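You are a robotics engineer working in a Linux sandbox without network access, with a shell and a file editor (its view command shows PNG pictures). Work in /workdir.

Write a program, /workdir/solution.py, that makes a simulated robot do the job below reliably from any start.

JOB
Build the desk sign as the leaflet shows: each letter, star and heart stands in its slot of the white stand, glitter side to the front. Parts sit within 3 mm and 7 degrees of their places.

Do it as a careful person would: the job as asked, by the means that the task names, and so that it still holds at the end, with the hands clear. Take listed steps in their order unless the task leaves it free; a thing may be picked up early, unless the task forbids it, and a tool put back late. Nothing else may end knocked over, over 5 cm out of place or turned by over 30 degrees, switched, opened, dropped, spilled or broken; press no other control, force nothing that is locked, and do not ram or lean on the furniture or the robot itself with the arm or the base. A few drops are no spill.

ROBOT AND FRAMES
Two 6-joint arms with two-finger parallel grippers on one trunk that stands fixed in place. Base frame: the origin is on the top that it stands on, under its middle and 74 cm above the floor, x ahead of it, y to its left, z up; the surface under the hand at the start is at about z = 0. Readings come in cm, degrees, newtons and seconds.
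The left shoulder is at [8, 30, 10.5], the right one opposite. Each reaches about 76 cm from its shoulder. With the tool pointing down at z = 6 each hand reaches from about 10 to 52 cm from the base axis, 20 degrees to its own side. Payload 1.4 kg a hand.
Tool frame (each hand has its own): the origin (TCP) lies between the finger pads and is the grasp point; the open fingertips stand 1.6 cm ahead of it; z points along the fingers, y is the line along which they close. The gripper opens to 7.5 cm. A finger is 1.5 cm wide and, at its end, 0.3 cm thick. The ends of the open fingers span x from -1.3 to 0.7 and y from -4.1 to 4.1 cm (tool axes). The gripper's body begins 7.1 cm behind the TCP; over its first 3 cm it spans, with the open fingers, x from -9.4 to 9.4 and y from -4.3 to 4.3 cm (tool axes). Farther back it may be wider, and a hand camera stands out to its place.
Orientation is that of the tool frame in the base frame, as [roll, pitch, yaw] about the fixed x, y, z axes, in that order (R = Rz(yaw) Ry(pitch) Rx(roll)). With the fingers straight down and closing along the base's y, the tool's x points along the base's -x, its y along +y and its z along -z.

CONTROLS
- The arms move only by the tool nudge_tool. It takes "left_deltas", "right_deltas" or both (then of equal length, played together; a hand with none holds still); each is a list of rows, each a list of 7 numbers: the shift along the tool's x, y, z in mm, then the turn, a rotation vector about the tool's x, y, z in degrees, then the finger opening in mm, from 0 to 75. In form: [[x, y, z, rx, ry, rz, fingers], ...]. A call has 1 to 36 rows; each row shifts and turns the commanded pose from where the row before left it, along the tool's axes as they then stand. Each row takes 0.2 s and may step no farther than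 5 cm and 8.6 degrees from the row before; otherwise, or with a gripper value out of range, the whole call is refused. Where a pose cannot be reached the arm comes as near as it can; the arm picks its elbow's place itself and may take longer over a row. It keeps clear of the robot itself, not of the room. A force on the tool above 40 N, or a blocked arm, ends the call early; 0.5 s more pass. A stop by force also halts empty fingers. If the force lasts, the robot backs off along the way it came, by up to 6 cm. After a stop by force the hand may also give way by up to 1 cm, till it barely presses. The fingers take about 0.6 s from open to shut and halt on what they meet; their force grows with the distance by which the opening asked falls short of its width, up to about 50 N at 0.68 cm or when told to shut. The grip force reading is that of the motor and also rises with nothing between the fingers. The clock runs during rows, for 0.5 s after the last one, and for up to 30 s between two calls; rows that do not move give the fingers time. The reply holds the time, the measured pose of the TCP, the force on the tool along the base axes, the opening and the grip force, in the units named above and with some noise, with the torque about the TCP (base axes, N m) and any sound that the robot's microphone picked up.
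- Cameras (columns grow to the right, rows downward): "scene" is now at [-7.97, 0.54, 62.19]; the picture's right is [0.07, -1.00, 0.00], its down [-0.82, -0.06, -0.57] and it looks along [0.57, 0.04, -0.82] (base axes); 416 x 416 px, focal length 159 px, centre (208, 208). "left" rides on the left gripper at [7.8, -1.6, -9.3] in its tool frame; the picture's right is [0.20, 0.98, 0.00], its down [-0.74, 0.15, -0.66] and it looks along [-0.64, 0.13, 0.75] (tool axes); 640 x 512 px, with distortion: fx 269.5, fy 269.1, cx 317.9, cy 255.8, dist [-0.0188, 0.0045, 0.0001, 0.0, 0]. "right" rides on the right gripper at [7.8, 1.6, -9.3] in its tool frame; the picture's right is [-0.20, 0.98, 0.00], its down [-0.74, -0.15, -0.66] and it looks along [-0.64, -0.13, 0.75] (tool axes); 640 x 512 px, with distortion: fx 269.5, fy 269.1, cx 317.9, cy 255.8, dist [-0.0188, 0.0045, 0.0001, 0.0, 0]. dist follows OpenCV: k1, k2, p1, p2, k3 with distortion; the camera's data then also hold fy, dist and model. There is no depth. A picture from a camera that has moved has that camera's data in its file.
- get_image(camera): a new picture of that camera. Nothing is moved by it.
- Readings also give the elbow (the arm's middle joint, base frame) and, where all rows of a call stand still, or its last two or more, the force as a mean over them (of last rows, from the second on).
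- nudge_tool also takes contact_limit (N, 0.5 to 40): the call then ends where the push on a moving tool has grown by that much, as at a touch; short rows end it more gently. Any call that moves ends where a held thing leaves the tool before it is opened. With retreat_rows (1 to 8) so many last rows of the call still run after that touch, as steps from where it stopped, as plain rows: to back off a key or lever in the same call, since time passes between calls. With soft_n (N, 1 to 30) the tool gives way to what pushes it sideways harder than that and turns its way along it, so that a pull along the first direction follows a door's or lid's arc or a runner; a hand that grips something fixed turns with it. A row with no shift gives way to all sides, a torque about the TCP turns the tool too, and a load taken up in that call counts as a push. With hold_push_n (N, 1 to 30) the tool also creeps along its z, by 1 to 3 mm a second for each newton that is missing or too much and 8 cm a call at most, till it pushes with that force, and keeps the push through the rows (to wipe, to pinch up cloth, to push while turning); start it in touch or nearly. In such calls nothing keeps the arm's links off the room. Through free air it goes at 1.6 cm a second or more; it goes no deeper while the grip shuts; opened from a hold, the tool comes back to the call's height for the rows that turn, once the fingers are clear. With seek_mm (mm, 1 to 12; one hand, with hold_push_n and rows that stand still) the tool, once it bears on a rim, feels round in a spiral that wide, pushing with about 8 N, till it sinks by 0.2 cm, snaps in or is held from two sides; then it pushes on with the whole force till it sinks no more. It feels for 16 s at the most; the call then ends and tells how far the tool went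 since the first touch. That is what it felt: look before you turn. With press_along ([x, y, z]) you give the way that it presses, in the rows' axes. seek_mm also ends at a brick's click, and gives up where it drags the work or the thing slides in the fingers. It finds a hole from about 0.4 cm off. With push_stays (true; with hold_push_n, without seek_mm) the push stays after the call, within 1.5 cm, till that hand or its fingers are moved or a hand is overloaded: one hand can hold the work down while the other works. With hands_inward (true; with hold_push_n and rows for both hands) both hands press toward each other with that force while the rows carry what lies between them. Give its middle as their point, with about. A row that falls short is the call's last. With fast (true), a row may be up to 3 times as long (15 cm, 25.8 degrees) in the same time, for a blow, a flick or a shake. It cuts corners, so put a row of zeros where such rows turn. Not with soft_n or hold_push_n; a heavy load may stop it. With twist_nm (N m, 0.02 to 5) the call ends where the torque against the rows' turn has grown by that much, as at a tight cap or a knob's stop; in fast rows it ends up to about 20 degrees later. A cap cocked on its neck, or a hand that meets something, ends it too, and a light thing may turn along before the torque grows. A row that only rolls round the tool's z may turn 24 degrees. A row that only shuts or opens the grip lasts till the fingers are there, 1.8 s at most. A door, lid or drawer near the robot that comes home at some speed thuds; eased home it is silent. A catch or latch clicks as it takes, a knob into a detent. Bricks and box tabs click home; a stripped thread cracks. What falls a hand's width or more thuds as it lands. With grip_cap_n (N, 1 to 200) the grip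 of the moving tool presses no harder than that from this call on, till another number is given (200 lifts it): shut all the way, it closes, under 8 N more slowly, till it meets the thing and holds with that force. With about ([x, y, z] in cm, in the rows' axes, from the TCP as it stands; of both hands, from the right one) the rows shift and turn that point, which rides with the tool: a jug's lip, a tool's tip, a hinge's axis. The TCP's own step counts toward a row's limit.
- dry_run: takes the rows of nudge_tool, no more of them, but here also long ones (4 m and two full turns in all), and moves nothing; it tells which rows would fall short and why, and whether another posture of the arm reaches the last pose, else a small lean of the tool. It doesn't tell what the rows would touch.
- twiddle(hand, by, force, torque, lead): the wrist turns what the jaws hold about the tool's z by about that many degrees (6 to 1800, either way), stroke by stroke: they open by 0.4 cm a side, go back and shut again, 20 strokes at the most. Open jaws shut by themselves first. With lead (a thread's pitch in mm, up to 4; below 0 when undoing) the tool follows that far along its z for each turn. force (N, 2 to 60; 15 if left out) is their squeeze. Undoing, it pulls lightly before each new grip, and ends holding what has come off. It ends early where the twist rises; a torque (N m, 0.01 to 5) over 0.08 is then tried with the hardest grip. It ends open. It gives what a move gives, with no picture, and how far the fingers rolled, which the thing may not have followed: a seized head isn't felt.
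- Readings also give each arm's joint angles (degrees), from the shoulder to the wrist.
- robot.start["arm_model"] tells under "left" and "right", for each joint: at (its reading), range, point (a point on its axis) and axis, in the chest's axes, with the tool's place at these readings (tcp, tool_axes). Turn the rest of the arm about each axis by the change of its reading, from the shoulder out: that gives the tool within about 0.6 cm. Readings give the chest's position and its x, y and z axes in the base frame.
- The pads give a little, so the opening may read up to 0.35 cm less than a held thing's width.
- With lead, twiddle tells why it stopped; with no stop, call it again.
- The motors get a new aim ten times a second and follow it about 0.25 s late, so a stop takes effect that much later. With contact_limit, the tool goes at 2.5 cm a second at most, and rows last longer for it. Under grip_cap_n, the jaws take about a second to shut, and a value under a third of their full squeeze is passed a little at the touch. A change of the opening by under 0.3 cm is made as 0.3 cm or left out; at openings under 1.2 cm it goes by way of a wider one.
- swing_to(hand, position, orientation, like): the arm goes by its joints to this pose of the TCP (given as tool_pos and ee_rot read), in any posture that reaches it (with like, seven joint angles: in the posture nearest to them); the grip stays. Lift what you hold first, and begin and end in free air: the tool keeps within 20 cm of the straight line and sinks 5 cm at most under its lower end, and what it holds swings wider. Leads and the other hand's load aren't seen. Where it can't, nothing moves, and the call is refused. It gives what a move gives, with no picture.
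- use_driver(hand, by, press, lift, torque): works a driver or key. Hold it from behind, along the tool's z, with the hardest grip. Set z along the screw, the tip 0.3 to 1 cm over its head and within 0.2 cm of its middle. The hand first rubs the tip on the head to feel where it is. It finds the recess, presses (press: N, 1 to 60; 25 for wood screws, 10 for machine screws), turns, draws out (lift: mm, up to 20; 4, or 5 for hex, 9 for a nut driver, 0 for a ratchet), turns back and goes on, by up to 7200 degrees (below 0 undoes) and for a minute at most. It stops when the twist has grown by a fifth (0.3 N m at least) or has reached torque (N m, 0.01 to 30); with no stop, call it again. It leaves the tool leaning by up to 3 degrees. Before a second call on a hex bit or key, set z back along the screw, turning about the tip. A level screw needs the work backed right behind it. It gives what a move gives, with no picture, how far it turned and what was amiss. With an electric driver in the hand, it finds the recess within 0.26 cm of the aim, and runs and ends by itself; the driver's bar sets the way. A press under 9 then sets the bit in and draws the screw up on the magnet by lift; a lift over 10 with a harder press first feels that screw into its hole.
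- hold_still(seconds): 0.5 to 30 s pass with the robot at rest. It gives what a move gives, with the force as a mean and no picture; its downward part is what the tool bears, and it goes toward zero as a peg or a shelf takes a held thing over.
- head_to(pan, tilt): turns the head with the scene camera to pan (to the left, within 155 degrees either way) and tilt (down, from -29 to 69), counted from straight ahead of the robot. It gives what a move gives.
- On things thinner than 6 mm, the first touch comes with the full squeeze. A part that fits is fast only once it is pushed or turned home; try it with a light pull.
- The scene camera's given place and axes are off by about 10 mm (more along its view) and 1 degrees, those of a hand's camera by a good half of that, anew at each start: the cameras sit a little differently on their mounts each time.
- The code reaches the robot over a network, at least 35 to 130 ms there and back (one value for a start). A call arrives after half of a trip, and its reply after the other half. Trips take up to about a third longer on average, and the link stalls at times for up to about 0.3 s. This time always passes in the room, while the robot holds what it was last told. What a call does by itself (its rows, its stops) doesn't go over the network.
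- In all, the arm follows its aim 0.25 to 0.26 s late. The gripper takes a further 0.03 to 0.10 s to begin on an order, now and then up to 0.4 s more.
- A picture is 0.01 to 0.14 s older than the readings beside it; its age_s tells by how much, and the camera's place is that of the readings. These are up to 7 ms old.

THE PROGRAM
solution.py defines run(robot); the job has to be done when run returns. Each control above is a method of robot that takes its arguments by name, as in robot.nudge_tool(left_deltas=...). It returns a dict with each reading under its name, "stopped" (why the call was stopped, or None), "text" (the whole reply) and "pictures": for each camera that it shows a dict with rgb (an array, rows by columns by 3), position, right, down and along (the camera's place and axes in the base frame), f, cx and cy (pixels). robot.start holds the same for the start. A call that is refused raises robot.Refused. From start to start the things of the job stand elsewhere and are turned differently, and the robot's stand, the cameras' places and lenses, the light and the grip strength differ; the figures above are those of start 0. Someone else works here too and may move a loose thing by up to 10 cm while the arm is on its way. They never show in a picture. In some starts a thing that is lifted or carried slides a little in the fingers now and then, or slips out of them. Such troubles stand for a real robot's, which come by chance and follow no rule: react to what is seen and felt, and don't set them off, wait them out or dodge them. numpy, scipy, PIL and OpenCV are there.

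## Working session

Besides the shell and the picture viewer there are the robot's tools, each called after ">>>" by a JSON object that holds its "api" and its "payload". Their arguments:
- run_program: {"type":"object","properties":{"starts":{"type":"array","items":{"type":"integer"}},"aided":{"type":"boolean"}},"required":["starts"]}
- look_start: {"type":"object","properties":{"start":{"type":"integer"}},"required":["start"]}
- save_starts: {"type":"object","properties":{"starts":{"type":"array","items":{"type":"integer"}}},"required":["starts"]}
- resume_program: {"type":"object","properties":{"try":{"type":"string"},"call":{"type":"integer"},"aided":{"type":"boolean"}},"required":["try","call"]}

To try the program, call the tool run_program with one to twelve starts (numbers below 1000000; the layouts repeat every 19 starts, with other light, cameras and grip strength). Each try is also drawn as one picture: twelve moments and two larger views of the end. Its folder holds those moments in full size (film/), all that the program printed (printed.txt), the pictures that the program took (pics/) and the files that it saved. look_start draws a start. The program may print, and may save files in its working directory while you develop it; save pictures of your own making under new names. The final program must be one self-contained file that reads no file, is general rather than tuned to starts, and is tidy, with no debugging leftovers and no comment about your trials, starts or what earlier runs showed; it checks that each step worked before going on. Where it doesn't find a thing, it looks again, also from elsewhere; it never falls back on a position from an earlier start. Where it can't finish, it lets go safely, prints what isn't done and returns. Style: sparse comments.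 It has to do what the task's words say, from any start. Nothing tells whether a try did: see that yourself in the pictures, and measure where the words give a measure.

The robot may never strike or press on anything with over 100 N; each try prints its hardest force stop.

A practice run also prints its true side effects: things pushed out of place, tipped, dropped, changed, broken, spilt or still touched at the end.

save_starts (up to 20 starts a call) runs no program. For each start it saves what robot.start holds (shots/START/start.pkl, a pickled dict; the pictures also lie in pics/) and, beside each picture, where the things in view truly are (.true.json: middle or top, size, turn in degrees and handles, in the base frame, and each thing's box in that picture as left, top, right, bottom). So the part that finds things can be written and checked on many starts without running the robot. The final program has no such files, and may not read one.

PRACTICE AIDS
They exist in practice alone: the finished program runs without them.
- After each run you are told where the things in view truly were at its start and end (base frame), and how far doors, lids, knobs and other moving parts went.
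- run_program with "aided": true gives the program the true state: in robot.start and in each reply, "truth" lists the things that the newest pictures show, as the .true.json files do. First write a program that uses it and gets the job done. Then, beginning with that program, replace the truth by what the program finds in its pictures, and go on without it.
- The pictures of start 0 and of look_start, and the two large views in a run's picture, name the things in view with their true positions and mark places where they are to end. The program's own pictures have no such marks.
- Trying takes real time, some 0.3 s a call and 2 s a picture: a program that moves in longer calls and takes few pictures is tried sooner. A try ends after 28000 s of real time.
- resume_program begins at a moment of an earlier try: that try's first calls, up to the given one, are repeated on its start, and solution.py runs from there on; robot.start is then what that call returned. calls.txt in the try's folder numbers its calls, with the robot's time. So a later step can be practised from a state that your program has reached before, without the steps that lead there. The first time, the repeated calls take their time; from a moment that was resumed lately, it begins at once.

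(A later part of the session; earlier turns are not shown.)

```bash
cd /workdir; cat mk.sh; wc -l src/*.py; ls runs | tail -20; cat src/h_job.py
```

```text
#!/bin/bash
cd /workdir; if [ "$1" = final ]; then cat src/[a-y]_*.py > solution.py; else cat src/[a-y]_*.py dev/hook.py $1 > solution.py; fi; python -m py_compile solution.py; rm -rf __pycache__
   159 src/a_base.py
   235 src/b_shapes.py
   316 src/c_vision.py
   215 src/d_filter.py
   138 src/e_hand.py
   345 src/f_world.py
   342 src/g_plan.py
   495 src/h_job.py
  2245 total
016_start103
017_start110
017_start111
017_start112
017_start113
018_start114
018_start115
018_start116
018_start117
019_start116
020_start0
021_start120
021_start121
021_start122
021_start123
021_start124
021_start125
021_start126
021_start127
022_start122


# ---------------------------------------------------------------- the job

MOST_EFFORTS, MOST_TROUBLES = 30, 30


class Job:
    def __init__(self, robot):
        self.world = World(robot)
        self.hands, self.setbacks, self.current = self.world.hands, [], None
        self.efforts, self.failed_landings = collections.Counter(), collections.Counter()

    def partner(self, hand):
        return self.hands[1 - self.hands.index(hand)]

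    def travel(self, hand, q, opening=None):
        width = None if opening is None else max(opening, hand.width)
        path = Space(self.world, hand, width).path(q)
        if not path:
            raise Trouble(f"no free path for the {hand.name} hand")
        hand.move(path, opening)

    def rest(self, hand):
        if np.abs(hand.commanded() - REST).max() > 5 * DEG:
            self.travel(hand, REST)

    def lift_clear(self, hand, floor=CRUISE + 2):
        space, start = Space(self.world, hand), hand.commanded()
        height = floor - space.lowest(start)
        if height > 0:
            ups = [start, *(space.raised(start, h) for h in np.linspace(0, height, 6)[1:])]
            hand.move([q for a, b in zip(ups, ups[1:]) for q in hand.line(a, b, 0.8)])

    def withdraw(self):
        """Takes both hands straight up and out of the head camera's way, and notes what they have lost."""
        for hand in sorted(self.hands, key=lambda h: h.part is not None):
            if hand.part:
                hand.set_fingers(0)
                if hand.width < 0.6:
                    hand.part.lose()
                    hand.part = None
            if not hand.part and hand.opening < 2.2:
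                hand.set_fingers(max(2.2, hand.width + 1))
            self.lift_clear(hand)
            self.rest(hand)

    # ------------------------------------------------------------ looking

    def aim(self, target, eye=None, floor=CRUISE - 3, radius=4, **wishes):
        """Points the camera of eye, or else of any empty hand, at a place. Gives the hand, if one can get there."""
        spaces = {hand: Space(self.world, hand, alone=eye is None) for hand in self.hands}
        for hand, q, camera in viewpoints([eye] if eye else [h for h in self.hands if not h.part], target, **wishes):
            if spaces[hand].lowest(q) > floor and spaces[hand].gap(q) > 3 and spaces[hand].sees(camera, target, radius):
                if eye is None:
                    self.rest(self.partner(hand))
                self.travel(hand, q)
                return hand
        return None

    def look_at(self, target, eye=None, carrier=None, **wishes):
        hand = self.aim(target, eye, **wishes)
        return hand and self.world.see(hand, carrier)

    def survey(self):
        """Finds the board, the stand and the holders, or checks that they are still in their places."""
        world = self.world
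        self.withdraw()
        view = world.picture(None)
        if not world.board.found and not world.find(view, world.board, 0.45):
            raise Trouble("the board was not found")
        for thing in world.carriers:
            thing.doubt(spread((0.3, 0.3, 0), (0, 0, 1)))
        supports = world.take_in(view).supports
        wanted = [thing for thing in world.carriers if thing.astray or supports[thing].share < 0.55]
        for thing in wanted:
            world.find(view, thing, 0.55)
        for thing in wanted:
            self.locate(thing)
        if any(spot.unseen for spot in world.spots):
            self.identify()

    def locate(self, thing):
        """Looks for a thing with a hand's camera: where the head's camera hints at it, then all along the board."""
        world = self.world
        places = [thing.hint] * 2 + [world.board.pose() @ pose((x, 0, 0)) for x in (-28, 0, 28)]
        for place, (aside, elevation) in zip(places, itertools.cycle(((90, 50), (60, 60)))):
            hand = self.aim(apply(place, (0, 0, 3)), floor=CRUISE + 1, distance=35, elevation=elevation,
                            line=heading(place, aside))
            if hand and world.find(world.picture(hand), thing, 0.7):
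                return
        raise Trouble(f"the {thing.name} was not found")

    def identify(self):
        """Finds which part stands in which of the holders' slots, and which way it faces."""
        world = self.world
        spots, parts = [spot for spot in world.spots if spot.unseen], list(world.parts.values())
        costs, doubtful = {spot: [] for spot in spots}, spots
        for aside, elevation, distance in ((90, 45, 29), (70, 35, 24), (110, 35, 24), (90, 45, 20), (60, 45, 29)):
            for holder in world.holders[::-1]:
                centres = [spot.pose()[:3, 3] for spot in doubtful if spot.thing is holder]
                view = centres and self.look_at(np.mean(centres, 0) + (0, 0, 3), carrier=holder, distance=distance,
                                                elevation=elevation, line=heading(holder.pose(), aside))
                for spot in holder.spots if view else ():
                    costs[spot] += world.misfits(view, spot, parts)
            table = np.array([np.mean(costs[spot] or [np.ones((len(parts), 2))], 0) for spot in spots])
            pairs = list(zip(*linear_sum_assignment(table.min(2))))
            doubtful = [spots[i] for i, k in pairs if table[i, k].min() > np.sort(table[i], None)[1] - 0.02]
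            if not doubtful:
                break
        if not all(costs.values()):
            raise Trouble("some slots could not be seen")
        for i, k in pairs:
            spots[i].unseen = False
            parts[k].enter(spots[i], int(table[i, k].argmin()))

    def confirm(self, part):
        """Gives a picture that shows a part in its slot. A part that isn't there counts as lost."""
        views = []
        for elevation in (35, 45, 25):
            view = self.look_at(part.centre(), carrier=part.spot.thing, floor=CRUISE, line=part.pose()[:3, 1],
                                elevation=elevation, unlike=views)
            if view and borne_out(view.supports[part], 0.55):
                return view
            views += [view] if view else []
        part.lose()
        raise Trouble(f"the {part.name} isn't in its slot")

    def recover(self, part):
        """Searches for a lost part: where the head's camera shows something, where it fell, then everywhere."""
        world, below, tried = self.world, part.centre() * (1, 1, 0) + 2 * UP, []

        def strays(view):
            return sorted(world.strays(view, part), key=lambda place: np.linalg.norm(place - below)) if view else []

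        def places():
            seen = strays(world.see(None))
            yield from [*seen[:1], below, *seen[1:4]]
            areas = apply(world.board.pose(), list(itertools.product((0, -30, 30), (12, -8, -26), [0])))
            for area in sorted(areas, key=lambda place: np.linalg.norm(place - below)):
                yield from strays(self.look_at(area, floor=CRUISE + 1, distance=35, elevation=65))[:2]
        self.withdraw()
        for place in places():
            if all(np.linalg.norm(place - other) > 3 for other in tried):
                tried.append(place)
                if self.examine(part, place):
                    return
        self.efforts[part] += 8
        raise Trouble(f"the {part.name} was not found")

    def examine(self, part, place):
        """Looks at a place from several sides, and tells whether the part lies there."""
        world, views, cutouts = self.world, [], []
        floor = max(CRUISE - 3, place[2] + 7)
        for elevation, least in ((65, None), (45, None), (45, 0.55), (40, 0.3)):
            view = self.look_at(place, floor=floor, radius=1.8, elevation=elevation, distance=22, unlike=views)
            if not view:
                return False
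            if not views:
                near = [(np.linalg.norm(other - place), *other) for other in world.strays(view, part)]
                if min(near, default=[np.inf])[0] > 10:
                    return False
                place = np.array(min(near)[1:])
            views.append(view)
            cutouts.append(world.cutout(view, part, place))
            if least:
                T = world.make_out(part, cutouts, place)
                if purity(cutouts, T) > 0.35 and world.readmit(view, part, T, least):
                    self.look_at(part.centre(), floor=floor, line=part.pose()[:3, 1], distance=20, unlike=[view])
                    return True
        return False

    def inspect(self, hand):
        """Sees how a part sits in the fingers: with the hand's own camera if that faces it, else with the other."""
        world, part, other = self.world, hand.part, self.partner(hand)

        def seen(view, cutouts):
            cutouts.append(world.cutout(view, part, part.centre()))
            return world.refit(view, part, cutouts)

        def look(cutouts):
            return self.look_at(part.centre(), other, line=part.pose()[:3, 1], elevation=30, distance=19,
                                unlike=[c.view for c in cutouts if c.view.eye is other])

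        def measured():
            own, cutouts = world.see(hand), []
            if not part.held_flat() and seen(own, cutouts):
                return True
            for _ in range(3):
                view = look(cutouts)
                if view and seen(view, cutouts):
                    look(cutouts)
                    world.see(hand)
                    return True
            return False
        self.rest(other)
        self.lift_clear(hand, CRUISE)
        if not measured():
            self.rest(other)
            self.travel(hand, hand.solve(tool_at((27, -5 * hand.gripper.side, 20), 0, 20 * DEG))[0])
            measured()
        hand.unsure, hand.inspected = False, True
        self.rest(other)

    # ------------------------------------------------------------ handling

    def come_over(self, hand, target, check, opening=None):
        """Goes to target(), after a look from a safe height."""
        space, q = Space(self.world, hand), hand.solve(target())[0]
        if space.lowest(q) < CRUISE - 1.5:
            self.travel(hand, space.raised(q, CRUISE - space.lowest(q)), opening)
            check()
        self.travel(hand, hand.solve(target())[0], opening)
        check()

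    def settle(self, hand, target, point, tolerance, tries):
        """Brings the tool to target() until a point of it lies within tolerance of its place."""
        for attempt in range(tries):
            q, spare = hand.solve(target())
            if spare < 1 * DEG:
                raise Trouble(f"the {hand.name} hand can't reach")
            aim = q - (np.mean(hand.lags[-3:], 0) if hand.lags else hand.approach(q)[1])
            hand.move(hand.approach(aim)[0])
            hand.lags.append(np.clip(hand.joints.read - aim, -2.5 * hand.FRICTION, 2.5 * hand.FRICTION))
            miss = inv(target()) @ hand.tool.pose()
            shift, across = target()[:3, :3] @ (apply(miss, point) - point), target()[:3, 1]
            shift = np.array([shift @ np.cross(across, UP), shift @ across, shift[2]])
            if (np.abs(shift) < np.multiply(tolerance, 1 + attempt / 4)).all():
                return

    def close_in(self, hand, part, grip, way, opening):
        """Comes at a part from the direction way, and shuts the fingers on it."""
        world, carrier = self.world, part.spot and part.spot.thing

        def back(distance):
            return pose(distance * way) @ part.pose() @ grip.T

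        def miss():
            return (back(0) - hand.tool.pose())[:3, 3]

        def check():
            view = world.see(hand, carrier)
            if not carrier and purity([world.cutout(view, part, part.centre())], part.pose()) < -0.4:
                raise Trouble(f"the {part.name} isn't where it was")
        clear = standoff(part, back(0), way)
        self.come_over(hand, lambda: back(clear + (0.8 if carrier else 2.5)), check, opening)
        hand.lags = []
        self.settle(hand, lambda: back(clear), np.zeros(3), (0.25, 0.12, 0.6), 3)
        try:
            hand.shift(way * (miss() @ way + (0 if carrier else 0.2)), 0.6)
            check()
            for _ in range(0 if carrier else 3):
                if 0.15 < np.linalg.norm(miss()) < 1:
                    hand.shift(miss(), 0.2)
            if np.linalg.norm(miss()) > 1:
                raise Trouble(f"the {hand.name} hand didn't get to the {part.name}")
            hand.set_fingers(0)
            if abs(hand.width - grip.width + 0.1) > 0.4 + 0.1 * (grip.width - THICKNESS):
                raise Trouble(f"the {part.name} wasn't gripped")
        except Trouble:
            hand.set_fingers(opening)
            hand.shift(way * clear, 0.6)
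            raise

    def pick(self, part, hand, side, lean):
        world, grip, holder = self.world, Grip(grasp(side, lean), THICKNESS, 0), part.spot.thing
        q = hand.solve(part.pose() @ grip.T)[0]
        opening = next((w for w in (3.4, 2.8) if Space(world, hand, w, [part], True).gap(q) > 0.6), 2.2)
        self.rest(self.partner(hand))
        try:
            self.close_in(hand, part, grip, UP, opening)
        except Trouble:
            if not holder.astray:
                self.confirm(part)
            raise
        holder.doubt(spread((0.05, 0.05, 0), (0, 0, 0.3)))
        part.doubt(spread((0.03, 0.05, 0.01), (1.5, 0.5, 1.5)))
        part.hand_to(hand.tool)
        part.align()
        world.see(hand)
        hand.hold(part, unsure=False)
        hand.shift(2.6 * UP, 0.3)
        holder.doubt(spread((0.08, 0.08, 0), (0, 0, 0.5)))
        part.slip(0.02, (0.5, 0.4, 0.4))
        self.check_grip(hand)

    def gather(self, part, hand, grip, opening):
        """Takes up a part that lies loose."""
        self.rest(self.partner(hand))
        try:
            self.close_in(hand, part, grip, -(part.pose() @ grip.T)[:3, :3] @ INWARD, opening)
        except Trouble:
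            part.lose()
            raise
        part.place(hand.tool, inv(grip.T), spread(0.03, 0.4))
        hand.hold(part, unsure=True)
        hand.shift(3 * UP, 0.3)
        self.check_grip(hand)

    def hand_over(self, giver):
        world, part, taker = self.world, giver.part, self.partner(giver)
        self.rest(taker)
        space = Space(world, giver)
        grip, q = next((plan for plan in Relay(world, part, self.setbacks).passes(giver) if space.path(plan[1])), (None, None))
        if not grip:
            raise Trouble(f"no way was found to pass on the {part.name}")
        self.setbacks.append((part, None, grip))
        self.travel(giver, q)
        self.check_grip(giver)
        part.doubt(spread(0.2, 1.5), pose(part.middle))
        self.look_at(part.centre(), taker, line=part.pose()[:3, 1], distance=19)
        self.close_in(taker, part, grip, -(part.pose() @ grip.T)[:3, :3] @ INWARD, min(grip.width + 1.6, 7.5))
        way = -giver.tool.pose()[:3, :3] @ INWARD
        clear = standoff(part, giver.tool.pose(), way)
        part.place(taker.tool, inv(grip.T), spread(0.03, 0.4))
        taker.hold(part, unsure=True)
        giver.part = None
        giver.set_fingers(min(giver.width + 1.4, 7.5))
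        giver.shift((clear + 3) * way, 0.6)
        self.rest(giver)

    def check_grip(self, hand, carrier=None):
        if hand.width < 0.6:
            raise Trouble(f"the {hand.part.name} has slipped out")
        hand.part.slip((0.01, 0.005, 0.01), (0.1, 0.15, 0.1))
        hand.unsure |= missing(self.world.see(hand, carrier).supports[hand.part], 5) and not hand.inspected

    def place(self, hand, spot, flipped):
        """Feels a part into a slot. If it doesn't go in, it stays in the hand, to be inspected."""
        part, rounds = hand.part, self.failed_landings[hand.part]
        slot, bias = Slot(1 + rounds / 3), np.zeros(3)

        def above(height):
            return lifted(spot.pose() @ pose(bias) @ inv(spot.T) @ spot.seat(flipped) @ inv(part.T), SLOT_DEPTH + height)

        def check():
            spot.thing.doubt(spread((0.02, 0.02, 0.003), (0.01, 0.01, 0.06)))
            self.check_grip(hand, spot.thing)

        def foot():
            return (inv(spot.pose()) @ part.pose())[:3, 3]
        self.rest(self.partner(hand))
        self.come_over(hand, lambda: above(2), check)
        hand.lags = []
        for _ in range(min(5 + 2 * rounds, 10)):
            if hand.unsure:
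                return
            bias[:2] = slot.aim()
            self.settle(hand, lambda: above(0.5), part.T[:3, 3], (0.05, 0.05, 0.3), 1)
            check()
            self.settle(hand, lambda: above(0.5), part.T[:3, 3], (0.05, 0.05, 0.3), 4)
            start = foot()
            hand.shift((max(SLOT_DEPTH - 0.8 - start[2], -1.8)) * UP, 0.15)
            for _ in range(2):
                if 0.2 < foot()[2] < SLOT_DEPTH - 0.17:
                    hand.shift((-foot()[2] - 0.2) * UP, 0.2)
            if foot()[2] < 0.35:
                return self.release(hand, spot, flipped)
            slot.missed(start[:2], foot()[:2])
            hand.unsure = abs(foot()[2] - SLOT_DEPTH) > 0.2
            hand.shift(max(SLOT_DEPTH + 1.5 - foot()[2], 1.5) * UP, 0.3)
            spot.thing.doubt(spread((0.08, 0.08, 0), (0, 0, 0.3)))
            part.slip((0.03, 0.02, 0.03), (0.3, 0.8, 0.2))
        self.failed_landings[part] += 1
        hand.unsure = True

    def release(self, hand, spot, flipped):
        part, hand.part = hand.part, None
        part.enter(spot, flipped, spread((0.06, 0.06, 0.05), (0.7, 0.7, 2)))
        spot.thing.doubt(spread((0.08, 0.08, 0), (0, 0, 0.3)))
        hand.set_fingers(2.2)
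        space, start = Space(self.world, hand), hand.commanded()
        hand.shift(2.5 * UP, 0.4)
        hand.move(hand.line(hand.commanded(), space.raised(start, 5), 0.6))
        if missing(self.world.see(hand).supports[part]):
            self.confirm(part)

    def set_down(self, hand):
        """Lays what a hand holds on a free piece of the board."""
        self.rest(self.partner(hand))
        space = Space(self.world, hand)
        for x, y in itertools.product((20, 28, 36, 44), np.arange(40, -20, -5) * -hand.gripper.side):
            T = tool_at((x, y, 12), 0, 20 * DEG)
            q, spare = hand.solve(lifted(T, BOARD_TOP + 0.4 - space.lowest(hand.solve(T)[0])))
            if spare > 3 * DEG and space.gap(q) > 0.3 and space.gap(space.raised(q, 1.5)) > 1.7 and space.path(q):
                self.travel(hand, q)
                hand.set_fingers(min(hand.width + 2, 7.5))
                hand.part.lose()
                hand.part = None
                return self.withdraw()
        raise Trouble(f"no room was found to lay down the {hand.part.name}")

    # ------------------------------------------------------------ the whole

    def deliver(self, hand):
        self.efforts[hand.part] += 1
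        if self.efforts[hand.part] > MOST_EFFORTS:
            return self.set_down(hand)
        if hand.unsure:
            self.inspect(hand)
        stop, _ = Router(self.world, hand.part, self.setbacks).next_stop(hand, inv(hand.part.T), 0.4)
        return self.place(hand, *stop) if stop else self.hand_over(hand)

    def fetch(self, parts):
        """Takes up the part that is under way, else the first that can be moved."""
        parts = sorted(parts, key=lambda part: part is not self.current)
        for part in itertools.takewhile(lambda part: part.spot, parts):
            grip = Router(self.world, part, self.setbacks).first_grip()
            if grip:
                self.current = part
                self.efforts[part] += 1
                self.setbacks.append((part, (part.spot, part.flipped), grip))
                return self.pick(part, *grip)
        self.current = part = next((part for part in parts if not part.spot), parts[0])
        self.efforts[part] += 1
        if not part.found:
            return self.recover(part)
        self.withdraw()
        for hand, grip, opening in Relay(self.world, part, self.setbacks).ranked_grips():
            T = part.pose() @ grip.T
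            path = Space(self.world, hand, opening).path(hand.solve(T @ pose(-7 * INWARD))[0])
            if path and hand.is_allowed([*path, hand.solve(T @ pose(0.5 * INWARD))[0]]):
                self.setbacks.append((part, None, grip))
                return self.gather(part, hand, grip, opening)
        self.efforts[part] += 8
        if self.efforts[part] < MOST_EFFORTS:
            part.lose()
        raise Trouble(f"no way was found to take up the {part.name}")

    def is_done(self, part):
        return part.spot is self.world.stand.spots[SIGN.index(part.name)] and not part.flipped

    def next_parts(self):
        for names in STEPS:
            parts = [self.world.parts[name] for name in names]
            parts = [part for part in parts if not self.is_done(part) and self.efforts[part] < MOST_EFFORTS]
            if parts:
                return parts
        return []

    def audit(self):
        """Looks over the sign. A part that doesn't sit right is to be done again."""
        unchecked = [part for part in self.world.parts.values() if self.is_done(part)]
        for part in unchecked:
            part.doubt(spread((0.03, 0.03, 0.15), (1, 1.5, 0)))
        while unchecked:
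            view = self.confirm(unchecked[len(unchecked) // 4])
            for part in [part for part in unchecked if borne_out(view.supports[part], 0.55)]:
                unchecked.remove(part)
                if not is_near(part.spot.T, part.T, 0.3, 7):
                    part.leave()
                    raise Trouble(f"the {part.name} doesn't sit right")
                if back_to_front([self.world.cutout(view, part, part.centre())], part.pose()):
                    part.enter(part.spot, True)
                    raise Trouble(f"the {part.name} faces the back")

    def build(self):
        troubles, fresh = 0, False
        while troubles < MOST_TROUBLES:
            try:
                if not fresh or any(thing.astray for thing in self.world.carriers):
                    self.survey()
                    fresh = True
                holder = next((hand for hand in self.hands if hand.part), None)
                if holder:
                    self.deliver(holder)
                elif self.next_parts():
                    self.fetch(self.next_parts())
                else:
                    return self.audit()
            except Trouble as trouble:
                print(f"Looking again: {trouble}.")
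                troubles, fresh = troubles + 1, False
                for hand in self.hands:
                    hand.unsure = True

    def finish(self):
        for hand in self.hands:
            with contextlib.suppress(Trouble):
                if hand.part:
                    self.set_down(hand)
        try:
            self.withdraw()
        except Trouble as trouble:
            print(f"The hands may not be clear: {trouble}.")
        left = [name for name, part in self.world.parts.items() if not self.is_done(part)]
        print("Not done: " + ", ".join(left) + "." if left else "The sign is built.")


def run(robot):
    job = Job(robot)
    try:
        job.build()
    finally:
        job.finish()
```

```bash
cd /workdir; cat src/g_plan.py
```

```text
# ---------------------------------------------------------------- planning

REST = np.array([0, -40, 112, 45, 0, 0]) * DEG
LEAN_COSTS = {20: 0, 25: 0.03, 15: 0.05, 30: 0.1, 10: 0.15, 35: 0.2, 5: 0.3, 40: 0.35, 0: 0.45, -5: 0.6, -10: 0.7,
              -20: 0.9, -30: 1.2}
GRIP_HEIGHT = 3.7
CRUISE = 12.5  # clears the finished sign
Grip = collections.namedtuple("Grip", "T width cost")  # T is the tool's pose on the part


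def grasp(side, lean, height=GRIP_HEIGHT):
    """The tool's pose on a part's faces; its camera looks along the part's x for side 0, the other way for 1."""
    return tool_at((0, 0, height), side * np.pi, lean * DEG) @ pose(-PAD)


def pinches(name):
    """Frames between opposite edges of a part that the fingers can close on (along y).

    With each come its width, its cost, and whether the fingers can get there from -x and from +x.
    """
    rim = np.vstack([np.linspace(a, b, 25) for loop in (TAB, part_loops(name)[0])
                     for a, b in zip(loop, np.roll(loop, -1, 0))])
    for angle in np.arange(0, 180, 15) * DEG:
        across, along = (rim @ turn((0, 0, angle))[:2, :2]).T
        for middle in np.arange(along.min() + 0.3, along.max() - 0.3, 0.3):
            under, near = (np.abs(along - middle) < reach for reach in (0.35, 1.25))
            low, high = across[near].min(), across[near].max()
            touched = [along[under & (np.abs(across - end) < 0.04)] for end in (low, high)]
            if all(map(len, touched)) and high - low < 5.9:
                T = UPRIGHT @ planar(0, 0, 0, angle) @ planar((low + high) / 2, middle, 0, np.pi / 2)
                wider = along[(across < low - 0.04) | (across > high + 0.04)]
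                yield (T, high - low, sum(0.3 for patch in touched if np.ptp(patch) < 0.25),
                       ((wider > middle).all(), (wider < middle).all()))


@functools.cache
def grips_on(name):
    """The grips in which a part can be set into a slot, and all others."""
    upright = [Grip(grasp(side, lean, height), THICKNESS, cost + extra) for lean, cost in LEAN_COSTS.items()
               for side in (0, 1) for height, extra in ((GRIP_HEIGHT, 0), (4.4, 0.1))]
    others = [Grip(grasp(side, lean, height) @ pose(-0.7 * INWARD), THICKNESS, cost) for lean in range(50, 330, 15)
              for side in (0, 1) for height, cost in ((0.7, 0.1), (3.4, 0.3))]
    for (T, width, cost, is_open), face, side in itertools.product(pinches(name), (0, 1), (0, 1)):
        T = T @ pose(R=turn((face * np.pi, 0, 0)))
        for lean in (-20, -5, 10, 25, 40):
            tool = tool_at((0, 0, 0), side * np.pi, lean * DEG) @ pose((0.05, 0, -1.15))
            tool = lifted(tool, -0.45 - apply(tool, Gripper.TIP[:3])[:, 2].min())
            others.append(Grip(T @ tool, width, 0.2 + cost + abs(lean - 10) / 80))
        for lean in (60, 80, 100, 120, 140, 160) if is_open[side] else ():
            others.append(Grip(T @ tool_at((0, 0, 0), side * np.pi, lean * DEG) @ pose((0.1, 0, -0.9)), width, 0.7 + cost))
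    return upright, others


def standoff(part, T, way):
    """How far back along way the fingers clear a part that they would hold with the tool at T."""
    return 0.55 + (apply(part.pose(), part.points) @ way).max() - (apply(T, Gripper.TIP) @ way).min()


class Space:
    """What a hand has to keep clear of just now."""

    def __init__(self, world, hand, width=None, ignored=(), alone=False):
        self.hand = hand
        boxes = [(pose((0, 0, -5)), (200, 200, 5)), (pose((0, 0, 30)), (3.5, 3.5, 40)), (pose(), (5.3, 5.3, 4))]
        boxes += boxes_of(thing for thing in world.things if thing is not hand.part and thing not in ignored)
        boxes += [(spot.pose() @ pose(ANY_PART[0]), ANY_PART[1]) for spot in world.spots if spot.unseen and spot.thing.found]
        self.boxes = Boxes(boxes)
        self.own = hand.gripper.spheres(round(max(hand.width, hand.opening) if width is None else width, 1))
        if hand.part and hand.part not in ignored:
            centre, half = hand.part.boxes[0]
            grid = np.array(list(itertools.product(np.linspace(-1, 1, 5), (-1, 1), np.linspace(-1, 1, 6))))
            self.own = np.vstack([self.own, np.c_[apply(hand.part.T, centre + grid * half), np.zeros(len(grid))]])
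        other, = (h for h in world.hands if h is not hand)
        T, arm = other.skeleton(REST if alone else other.joints.read)
        S = other.gripper.spheres(round(other.width, 1))
        self.others = np.vstack([arm, moved_spheres(T, np.vstack([S[:25], S[25::7] + (0, 0, 0, 0.8)]))])
        self.others[:, 3] += 1
        self.feet = np.array([(*h.kinematics.base, 7.5) for h in world.hands])

    def gap(self, q):
        T, arm = self.hand.skeleton(q)
        own = moved_spheres(T, self.own)
        S = np.vstack([own, arm])
        return min((self.boxes.gaps(S[:, :3]) - S[:, 3]).min(), sphere_gap(S, self.others),
                   sphere_gap(own, np.vstack([self.feet, arm[:3]])))

    def lowest(self, q):
        own = moved_spheres(self.hand.forward(q), self.own)
        return (own[:, 2] - own[:, 3]).min()

    def sees(self, camera, target, radius):
        """Whether nothing hides a ball of that radius."""
        P = np.linspace(camera, target + radius * unit(camera - target), 25)
        return self.boxes.gaps(P).min() > 0.3 and sphere_gap(np.c_[P, np.zeros(len(P))], self.others) > -1

    def raised(self, q, height):
        """The posture with the fingertips that much higher, tilted only as far as need be."""
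        k = self.hand.kinematics
        T, _, axes = k.chain(q)
        for tilt in range(0, 70, 4):
            higher, spare = k.solve(pose(T[:3, 3] + (0, 0, height), turn(-tilt * DEG * axes[1]) @ T[:3, :3]))
            if spare > 3 * DEG:
                return higher
        return q

    def follow(self, postures):
        """Rows along straight legs in joint space, slow near things; None if they come too near."""
        ends = [(self.hand.forward(q)[:3, 3], self.gap(q)) for q in (postures[0], postures[-1])]
        path, gap = [], ends[0][1]
        for a, b in zip(postures, postures[1:]):
            fine, i = [a, *self.hand.line(a, b, 0.25)], 0
            while i < len(fine) - 1:
                i = min(i + int(np.clip(gap * 3, 2, 12)), len(fine) - 1)
                gap, at = self.gap(fine[i]), self.hand.forward(fine[i])[:3, 3]
                if gap < min(2, *(max(g - 0.25, 0.8 * g) - 0.1 + 0.12 * max(0, np.linalg.norm(at - p) - 4) for p, g in ends)):
                    return None
                if not self.hand.kinematics.reaches(fine[i]):
                    return None
                path.append(fine[i])
        return path

    def path(self, goal):
        start, rng = self.hand.commanded(), np.random.default_rng(0)
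        heights = (0, 3, 6, 9, 13)
        ups = [{h: self.raised(q, h) if h else q for h in heights} for q in (start, goal)]
        far = np.linalg.norm((self.hand.forward(goal) - self.hand.forward(start))[:2, 3]) > 7
        costs = [{h: h + 3 * far * max(0, CRUISE - self.lowest(q)) for h, q in up.items()} for up in ups]
        pairs = sorted(itertools.product(heights, heights), key=lambda pair: costs[0][pair[0]] + costs[1][pair[1]])
        span = self.hand.kinematics.span
        for attempt in range(400):
            h0, h1 = pairs[attempt % len(pairs)]
            out, down = [ups[0][h] for h in heights if h <= h0], [ups[1][h] for h in heights[::-1] if h <= h1]
            between = []
            if attempt >= len(pairs):
                share = rng.uniform(0, 1, 6) * (1, 0, 0, 0, 1, 1) + rng.uniform(0, 1) * np.array([0, 1, 1, 1, 0, 0])
                via = out[-1] + share * (down[0] - out[-1])
                via += (rng.normal(size=6) * (12, 10, 10, 12, 12, 12) - (0, 12, 0, 0, 0, 0)) * DEG
                between = [np.clip(via, span[:, 0] + 5 * DEG, span[:, 1] - 5 * DEG)]
            path = self.follow(out + between + down)
            if path:
                return path
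        return None


def sphere_gap(A, B):
    squares = np.sum(A[:, :3] ** 2, 1)[:, None] + np.sum(B[:, :3] ** 2, 1) - 2 * A[:, :3] @ B[:, :3].T
    return (np.sqrt(np.maximum(squares, 0)) - A[:, 3:] - B[:, 3]).min()


def viewpoints(hands, target, line=None, elevation=45, distance=24, unlike=()):
    """Postures in which a camera looks at a point, the best first: along a line either way, and unlike other views."""
    options, used = [], [unit(target - view.T[:3, 3]) for view in unlike]
    for hand, a, e, d in itertools.product(hands, np.arange(0, 360, 15), (25, 35, 45, 55, 65), (16, 20, 24, 29, 35, 43)):
        ray = turn((0, 0, a * DEG)) @ (np.cos(e * DEG), 0, -np.sin(e * DEG))
        T = tool_at(target - d * ray, a * DEG, (74 - e) * DEG) @ pose(-hand.camera.T[:3, 3])
        q, spare = hand.solve(T)
        if spare > 5 * DEG:
            cost = abs(e - elevation) / 25 + 3 * abs(np.log(d / distance)) + 0.1 * np.abs(q - hand.commanded()).sum()
            if line is None:
                cost += sum(4 * max(0, ray @ other - 0.5) for other in used)
            else:
                cost += 3 - 3 * (ray @ line) ** 2 / (ray[0] ** 2 + ray[1] ** 2 + (ray[2] * line[2]) ** 2)
                cost += sum(15 * max(0, ray @ other - 0.88) for other in used)
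            options.append((cost, hand, q, target - d * ray))
    for _, hand, q, camera in sorted(options, key=lambda option: option[0]):
        yield hand, q, camera


class Router:
    """Finds the grips, and the slots to regrip in, by which a part can get to its place."""

    def __init__(self, world, part, setbacks):
        self.world, self.part, self.setbacks = world, part, setbacks
        self.spaces = {hand: Space(world, hand, 2.2, [part], alone=True) for hand in world.hands}
        self.goal = world.stand.spots[SIGN.index(part.name)]
        self.free = [spot for spot in world.spots if spot.thing.found and not spot.unseen and spot.part in (None, part)]
        self.grips = list(itertools.product(world.hands, (0, 1), LEAN_COSTS))
        self.costs = {}

    def cost_at(self, hand, T):
        q, spare = hand.solve(T)
        spare = min(spare, hand.solve(lifted(T, 3.2))[1], hand.solve(lifted(T, 5.4))[1] + 2 * DEG) / DEG if spare > 0 else 0
        gap = self.spaces[hand].gap(q) if spare > 3 else 0
        return 0.15 * max(0, 9 - spare) + 2 * max(0, 0.8 - gap) if gap > 0.25 else np.inf

    def cost(self, spot, flipped, grip):
        hand, side, lean = grip
        key = spot, hand, side ^ flipped, lean
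        if key not in self.costs:
            self.costs[key] = self.cost_at(hand, spot.pose() @ grasp(side ^ flipped, lean))
        return self.costs[key]

    def onward(self, state, depth):
        """The cost of the best way on from a (spot, flipped) with that many moves at most, and its first grip."""
        if state == (self.goal, 0):
            return 0, None
        if (state, depth) not in self.costs:
            best = np.inf, None
            stops = [(self.goal, 0)] if depth == 1 else list(itertools.product(self.free, (0, 1)))
            for grip in self.grips if depth else ():
                first = 1 + LEAN_COSTS[grip[2]] + self.cost(*state, grip) + self.setback(state, grip)
                for stop in stops if first < best[0] else ():
                    if stop != state and first + self.cost(*stop, grip) < best[0]:
                        total = first + self.cost(*stop, grip) + self.detour(stop) + self.onward(stop, depth - 1)[0]
                        best = min(best, (total, grip), key=lambda option: option[0])
            self.costs[state, depth] = best
        return self.costs[state, depth]

    def setback(self, state, grip):
        """Grips like those that have led to trouble are less welcome."""
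        return sum(0.3 * np.exp(-abs(grip[2] - other[2]) / 10) for *where, other in self.setbacks
                   if where == [self.part, state] and other[:2] == grip[:2])

    def detour(self, stop):
        return 0.4 if stop[0].thing is self.world.stand and stop != (self.goal, 0) else 0

    def first_grip(self):
        for depth in (1, 2, 3):
            cost, grip = self.onward((self.part.spot, self.part.flipped), depth)
            if cost < depth + 1.2 or (grip and depth == 3):
                return grip
        return None

    def next_stop(self, hand, T, short=0.0):
        """Where a hand should put the part if it holds it with the tool at T, and the cost from there on.

        It may let go when the part is still short of the slot's bottom by that much.
        """
        options = []
        for stop in itertools.product(self.free, (0, 1)) if abs(T[1, 1]) > 0.9 and T[2, 2] < -0.3 else ():
            cost = self.cost_at(hand, lifted(stop[0].pose(stop[1]) @ T, short))
            if cost < np.inf:
                options.append((cost + self.detour(stop), stop))
        for depth in (0, 1, 2):
            ranked = [(cost + self.onward(stop, depth)[0], stop) for cost, stop in options]
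            cost, stop = min(ranked, key=lambda option: option[0], default=(np.inf, None))
            if cost < np.inf and (cost < depth + 1.6 or depth == 2):
                return stop, cost
        return None, np.inf


class Relay(Router):
    """Finds how to take up a part that lies loose, and how to pass it on till a hand can set it into a slot."""

    def __init__(self, world, part, setbacks):
        super().__init__(world, part, setbacks)
        self.upright, self.others = grips_on(part.name)
        self.partner = dict(zip(world.hands, world.hands[::-1]))

    def fit_together(self, giver, held, grip):
        """Whether the other hand can take a grip while the giver holds on."""
        def swept(hand, grip):
            shut, wide = (hand.gripper.spheres(round(grip.width + extra, 1)) for extra in (0, 1.5))
            return moved_spheres(grip.T, np.vstack([shut, wide, wide[::2] - np.r_[3 * INWARD, 0]]))
        return (INWARD @ held.T[:3, :3].T @ grip.T[:3, :3] @ INWARD < 0.5
                and sphere_gap(swept(giver, held), swept(self.partner[giver], grip)) > 0.8)

    def finishers(self, giver, held):
        """Grips of the other hand in which it can go on to a slot, the best first."""
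        taker = self.partner[giver]
        if taker not in self.costs:
            ranked = [(grip.cost + self.next_stop(taker, grip.T)[1], grip) for grip in self.upright]
            self.costs[taker] = [grip for cost, grip in sorted(ranked, key=lambda r: r[0]) if cost < np.inf]
        return (grip for grip in self.costs[taker] if self.fit_together(giver, held, grip))

    def loose_grips(self):
        """Cost, hand, grip and opening for each way to reach the part as it lies."""
        space = functools.cache(lambda hand, opening: Space(self.world, hand, opening, [self.part], alone=True))
        tried = [grip for part, state, grip in self.setbacks if part is self.part and state is None]
        for hand, grip in itertools.product(self.world.hands, self.upright + self.others):
            T = self.part.pose() @ grip.T
            way = -T[:3, :3] @ INWARD
            if way[2] < 0.3:
                continue
            spare = min(hand.solve(pose(shift) @ T)[1] for shift in (0 * way, 6 * way, 3 * UP)) / DEG
            for back, room in itertools.product((0, 0.2, 0.4), (2, 1.2)) if spare > 3 else ():
                opening = round(min(grip.width + room, 7.5), 1)
                gaps = (space(hand, opening).gap(hand.solve(pose((back + d) * way) @ T)[0]) for d in (0, 0.7, 2.5, 5))
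                if next(gaps) > 0.08 and (gap := min(gaps)) > 0.25:
                    cost = grip.cost + back + (2 - room) / 3 + 0.1 * max(0, 9 - spare) + max(0, 0.7 - gap) + 1 - way[2]
                    cost += sum(0.5 * np.exp(-np.linalg.norm(step_of(inv(old.T) @ grip.T) * (1, 1, 1, 3, 3, 3))) for old in tried)
                    yield cost, hand, grip._replace(T=grip.T @ pose(-back * INWARD)), opening
                    break

    def ranked_grips(self):
        """Hand, grip and opening for taking up the part; each hand-over that would have to follow counts against it."""
        ranked = []
        for cost, hand, grip, opening in sorted(self.loose_grips(), key=lambda option: option[0])[:200]:
            if not self.next_stop(hand, grip.T)[0]:
                cost += 0.8 if any(self.finishers(hand, grip)) else 1.6
            ranked.append((cost, (hand, grip, opening)))
        return [plan for _, plan in sorted(ranked, key=lambda option: option[0])]

    def passes(self, giver):
        """The other hand's grips that bring the part on, each with a posture in which the giver can offer it."""
        held, taker = Grip(inv(self.part.T), giver.width, 0), self.partner[giver]
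        between = (grip for grip in sorted(self.others, key=lambda grip: grip.cost) if apply(grip.T, PAD)[2] < 2.2
                   and self.fit_together(giver, held, grip) and any(self.finishers(taker, grip)))
        for grip in itertools.chain(itertools.islice(self.finishers(giver, held), 10), itertools.islice(between, 20)):
            for q in itertools.islice(self.meetings(giver, grip), 3):
                yield grip, q

    def meetings(self, giver, grip):
        rng, taker, options = np.random.default_rng(len(self.setbacks)), self.partner[giver], []
        places = np.c_[rng.uniform((18, -14, 17), (42, 14, 28), (4000, 3)), Rotation.random(4000, rng).as_rotvec()]
        for T in steps(places) @ pose(-self.part.middle):
            tools = {giver: T @ inv(self.part.T), taker: T @ grip.T}
            pointing = max(tool[2, 2] for tool in tools.values())
            if pointing < 0.2:
                spare = min(hand.solve(tool @ pose(-back * INWARD))[1] for hand, tool in tools.items() for back in (0, 8))
                if spare > 5 * DEG:
                    options.append((pointing - min(spare / DEG, 15) / 15, [hand.solve(tool)[0] for hand, tool in tools.items()]))
        for _, postures in sorted(options, key=lambda option: option[0]):
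            arms, grippers = [], []
            for hand, q in zip((giver, taker), postures):
                T, arm = hand.skeleton(q)
                arms.append(arm)
                grippers.append(moved_spheres(T, hand.gripper.spheres(4.0)))
            gaps = [sphere_gap(arms[0], np.vstack([arms[1], grippers[1]])), sphere_gap(arms[1], grippers[0]),
                    self.spaces[giver].gap(postures[0]) - 2, self.spaces[taker].gap(postures[1]) - 2]
            if min(gaps) > 2:
                yield postures[0]


class Slot:
    """Where a slot may truly lie, given the places at which a tab came down on its rim."""

    GRID = np.stack(np.meshgrid(*[np.linspace(-0.4, 0.4, 41)] * 2), -1)

    def __init__(self, doubt):
        self.odds = (1 + np.sum((self.GRID / (0.2 * doubt, 0.14 * doubt)) ** 2, 2)) ** -3
        self.drifts = []

    def missed(self, above, landed):
        self.drifts.append(landed - above)
        self.odds *= 1 - 0.8 * np.exp(-np.sum((self.GRID - 0.3 * above - 0.7 * landed) ** 2, 2) / 0.09 ** 2)

    def aim(self):
        best = self.GRID.reshape(-1, 2)[cv2.GaussianBlur(self.odds, (0, 0), 3).argmax()]
        return best - 0.7 * np.clip(np.sum(self.drifts, 0) / (len(self.drifts) + 1), -0.15, 0.15)
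```

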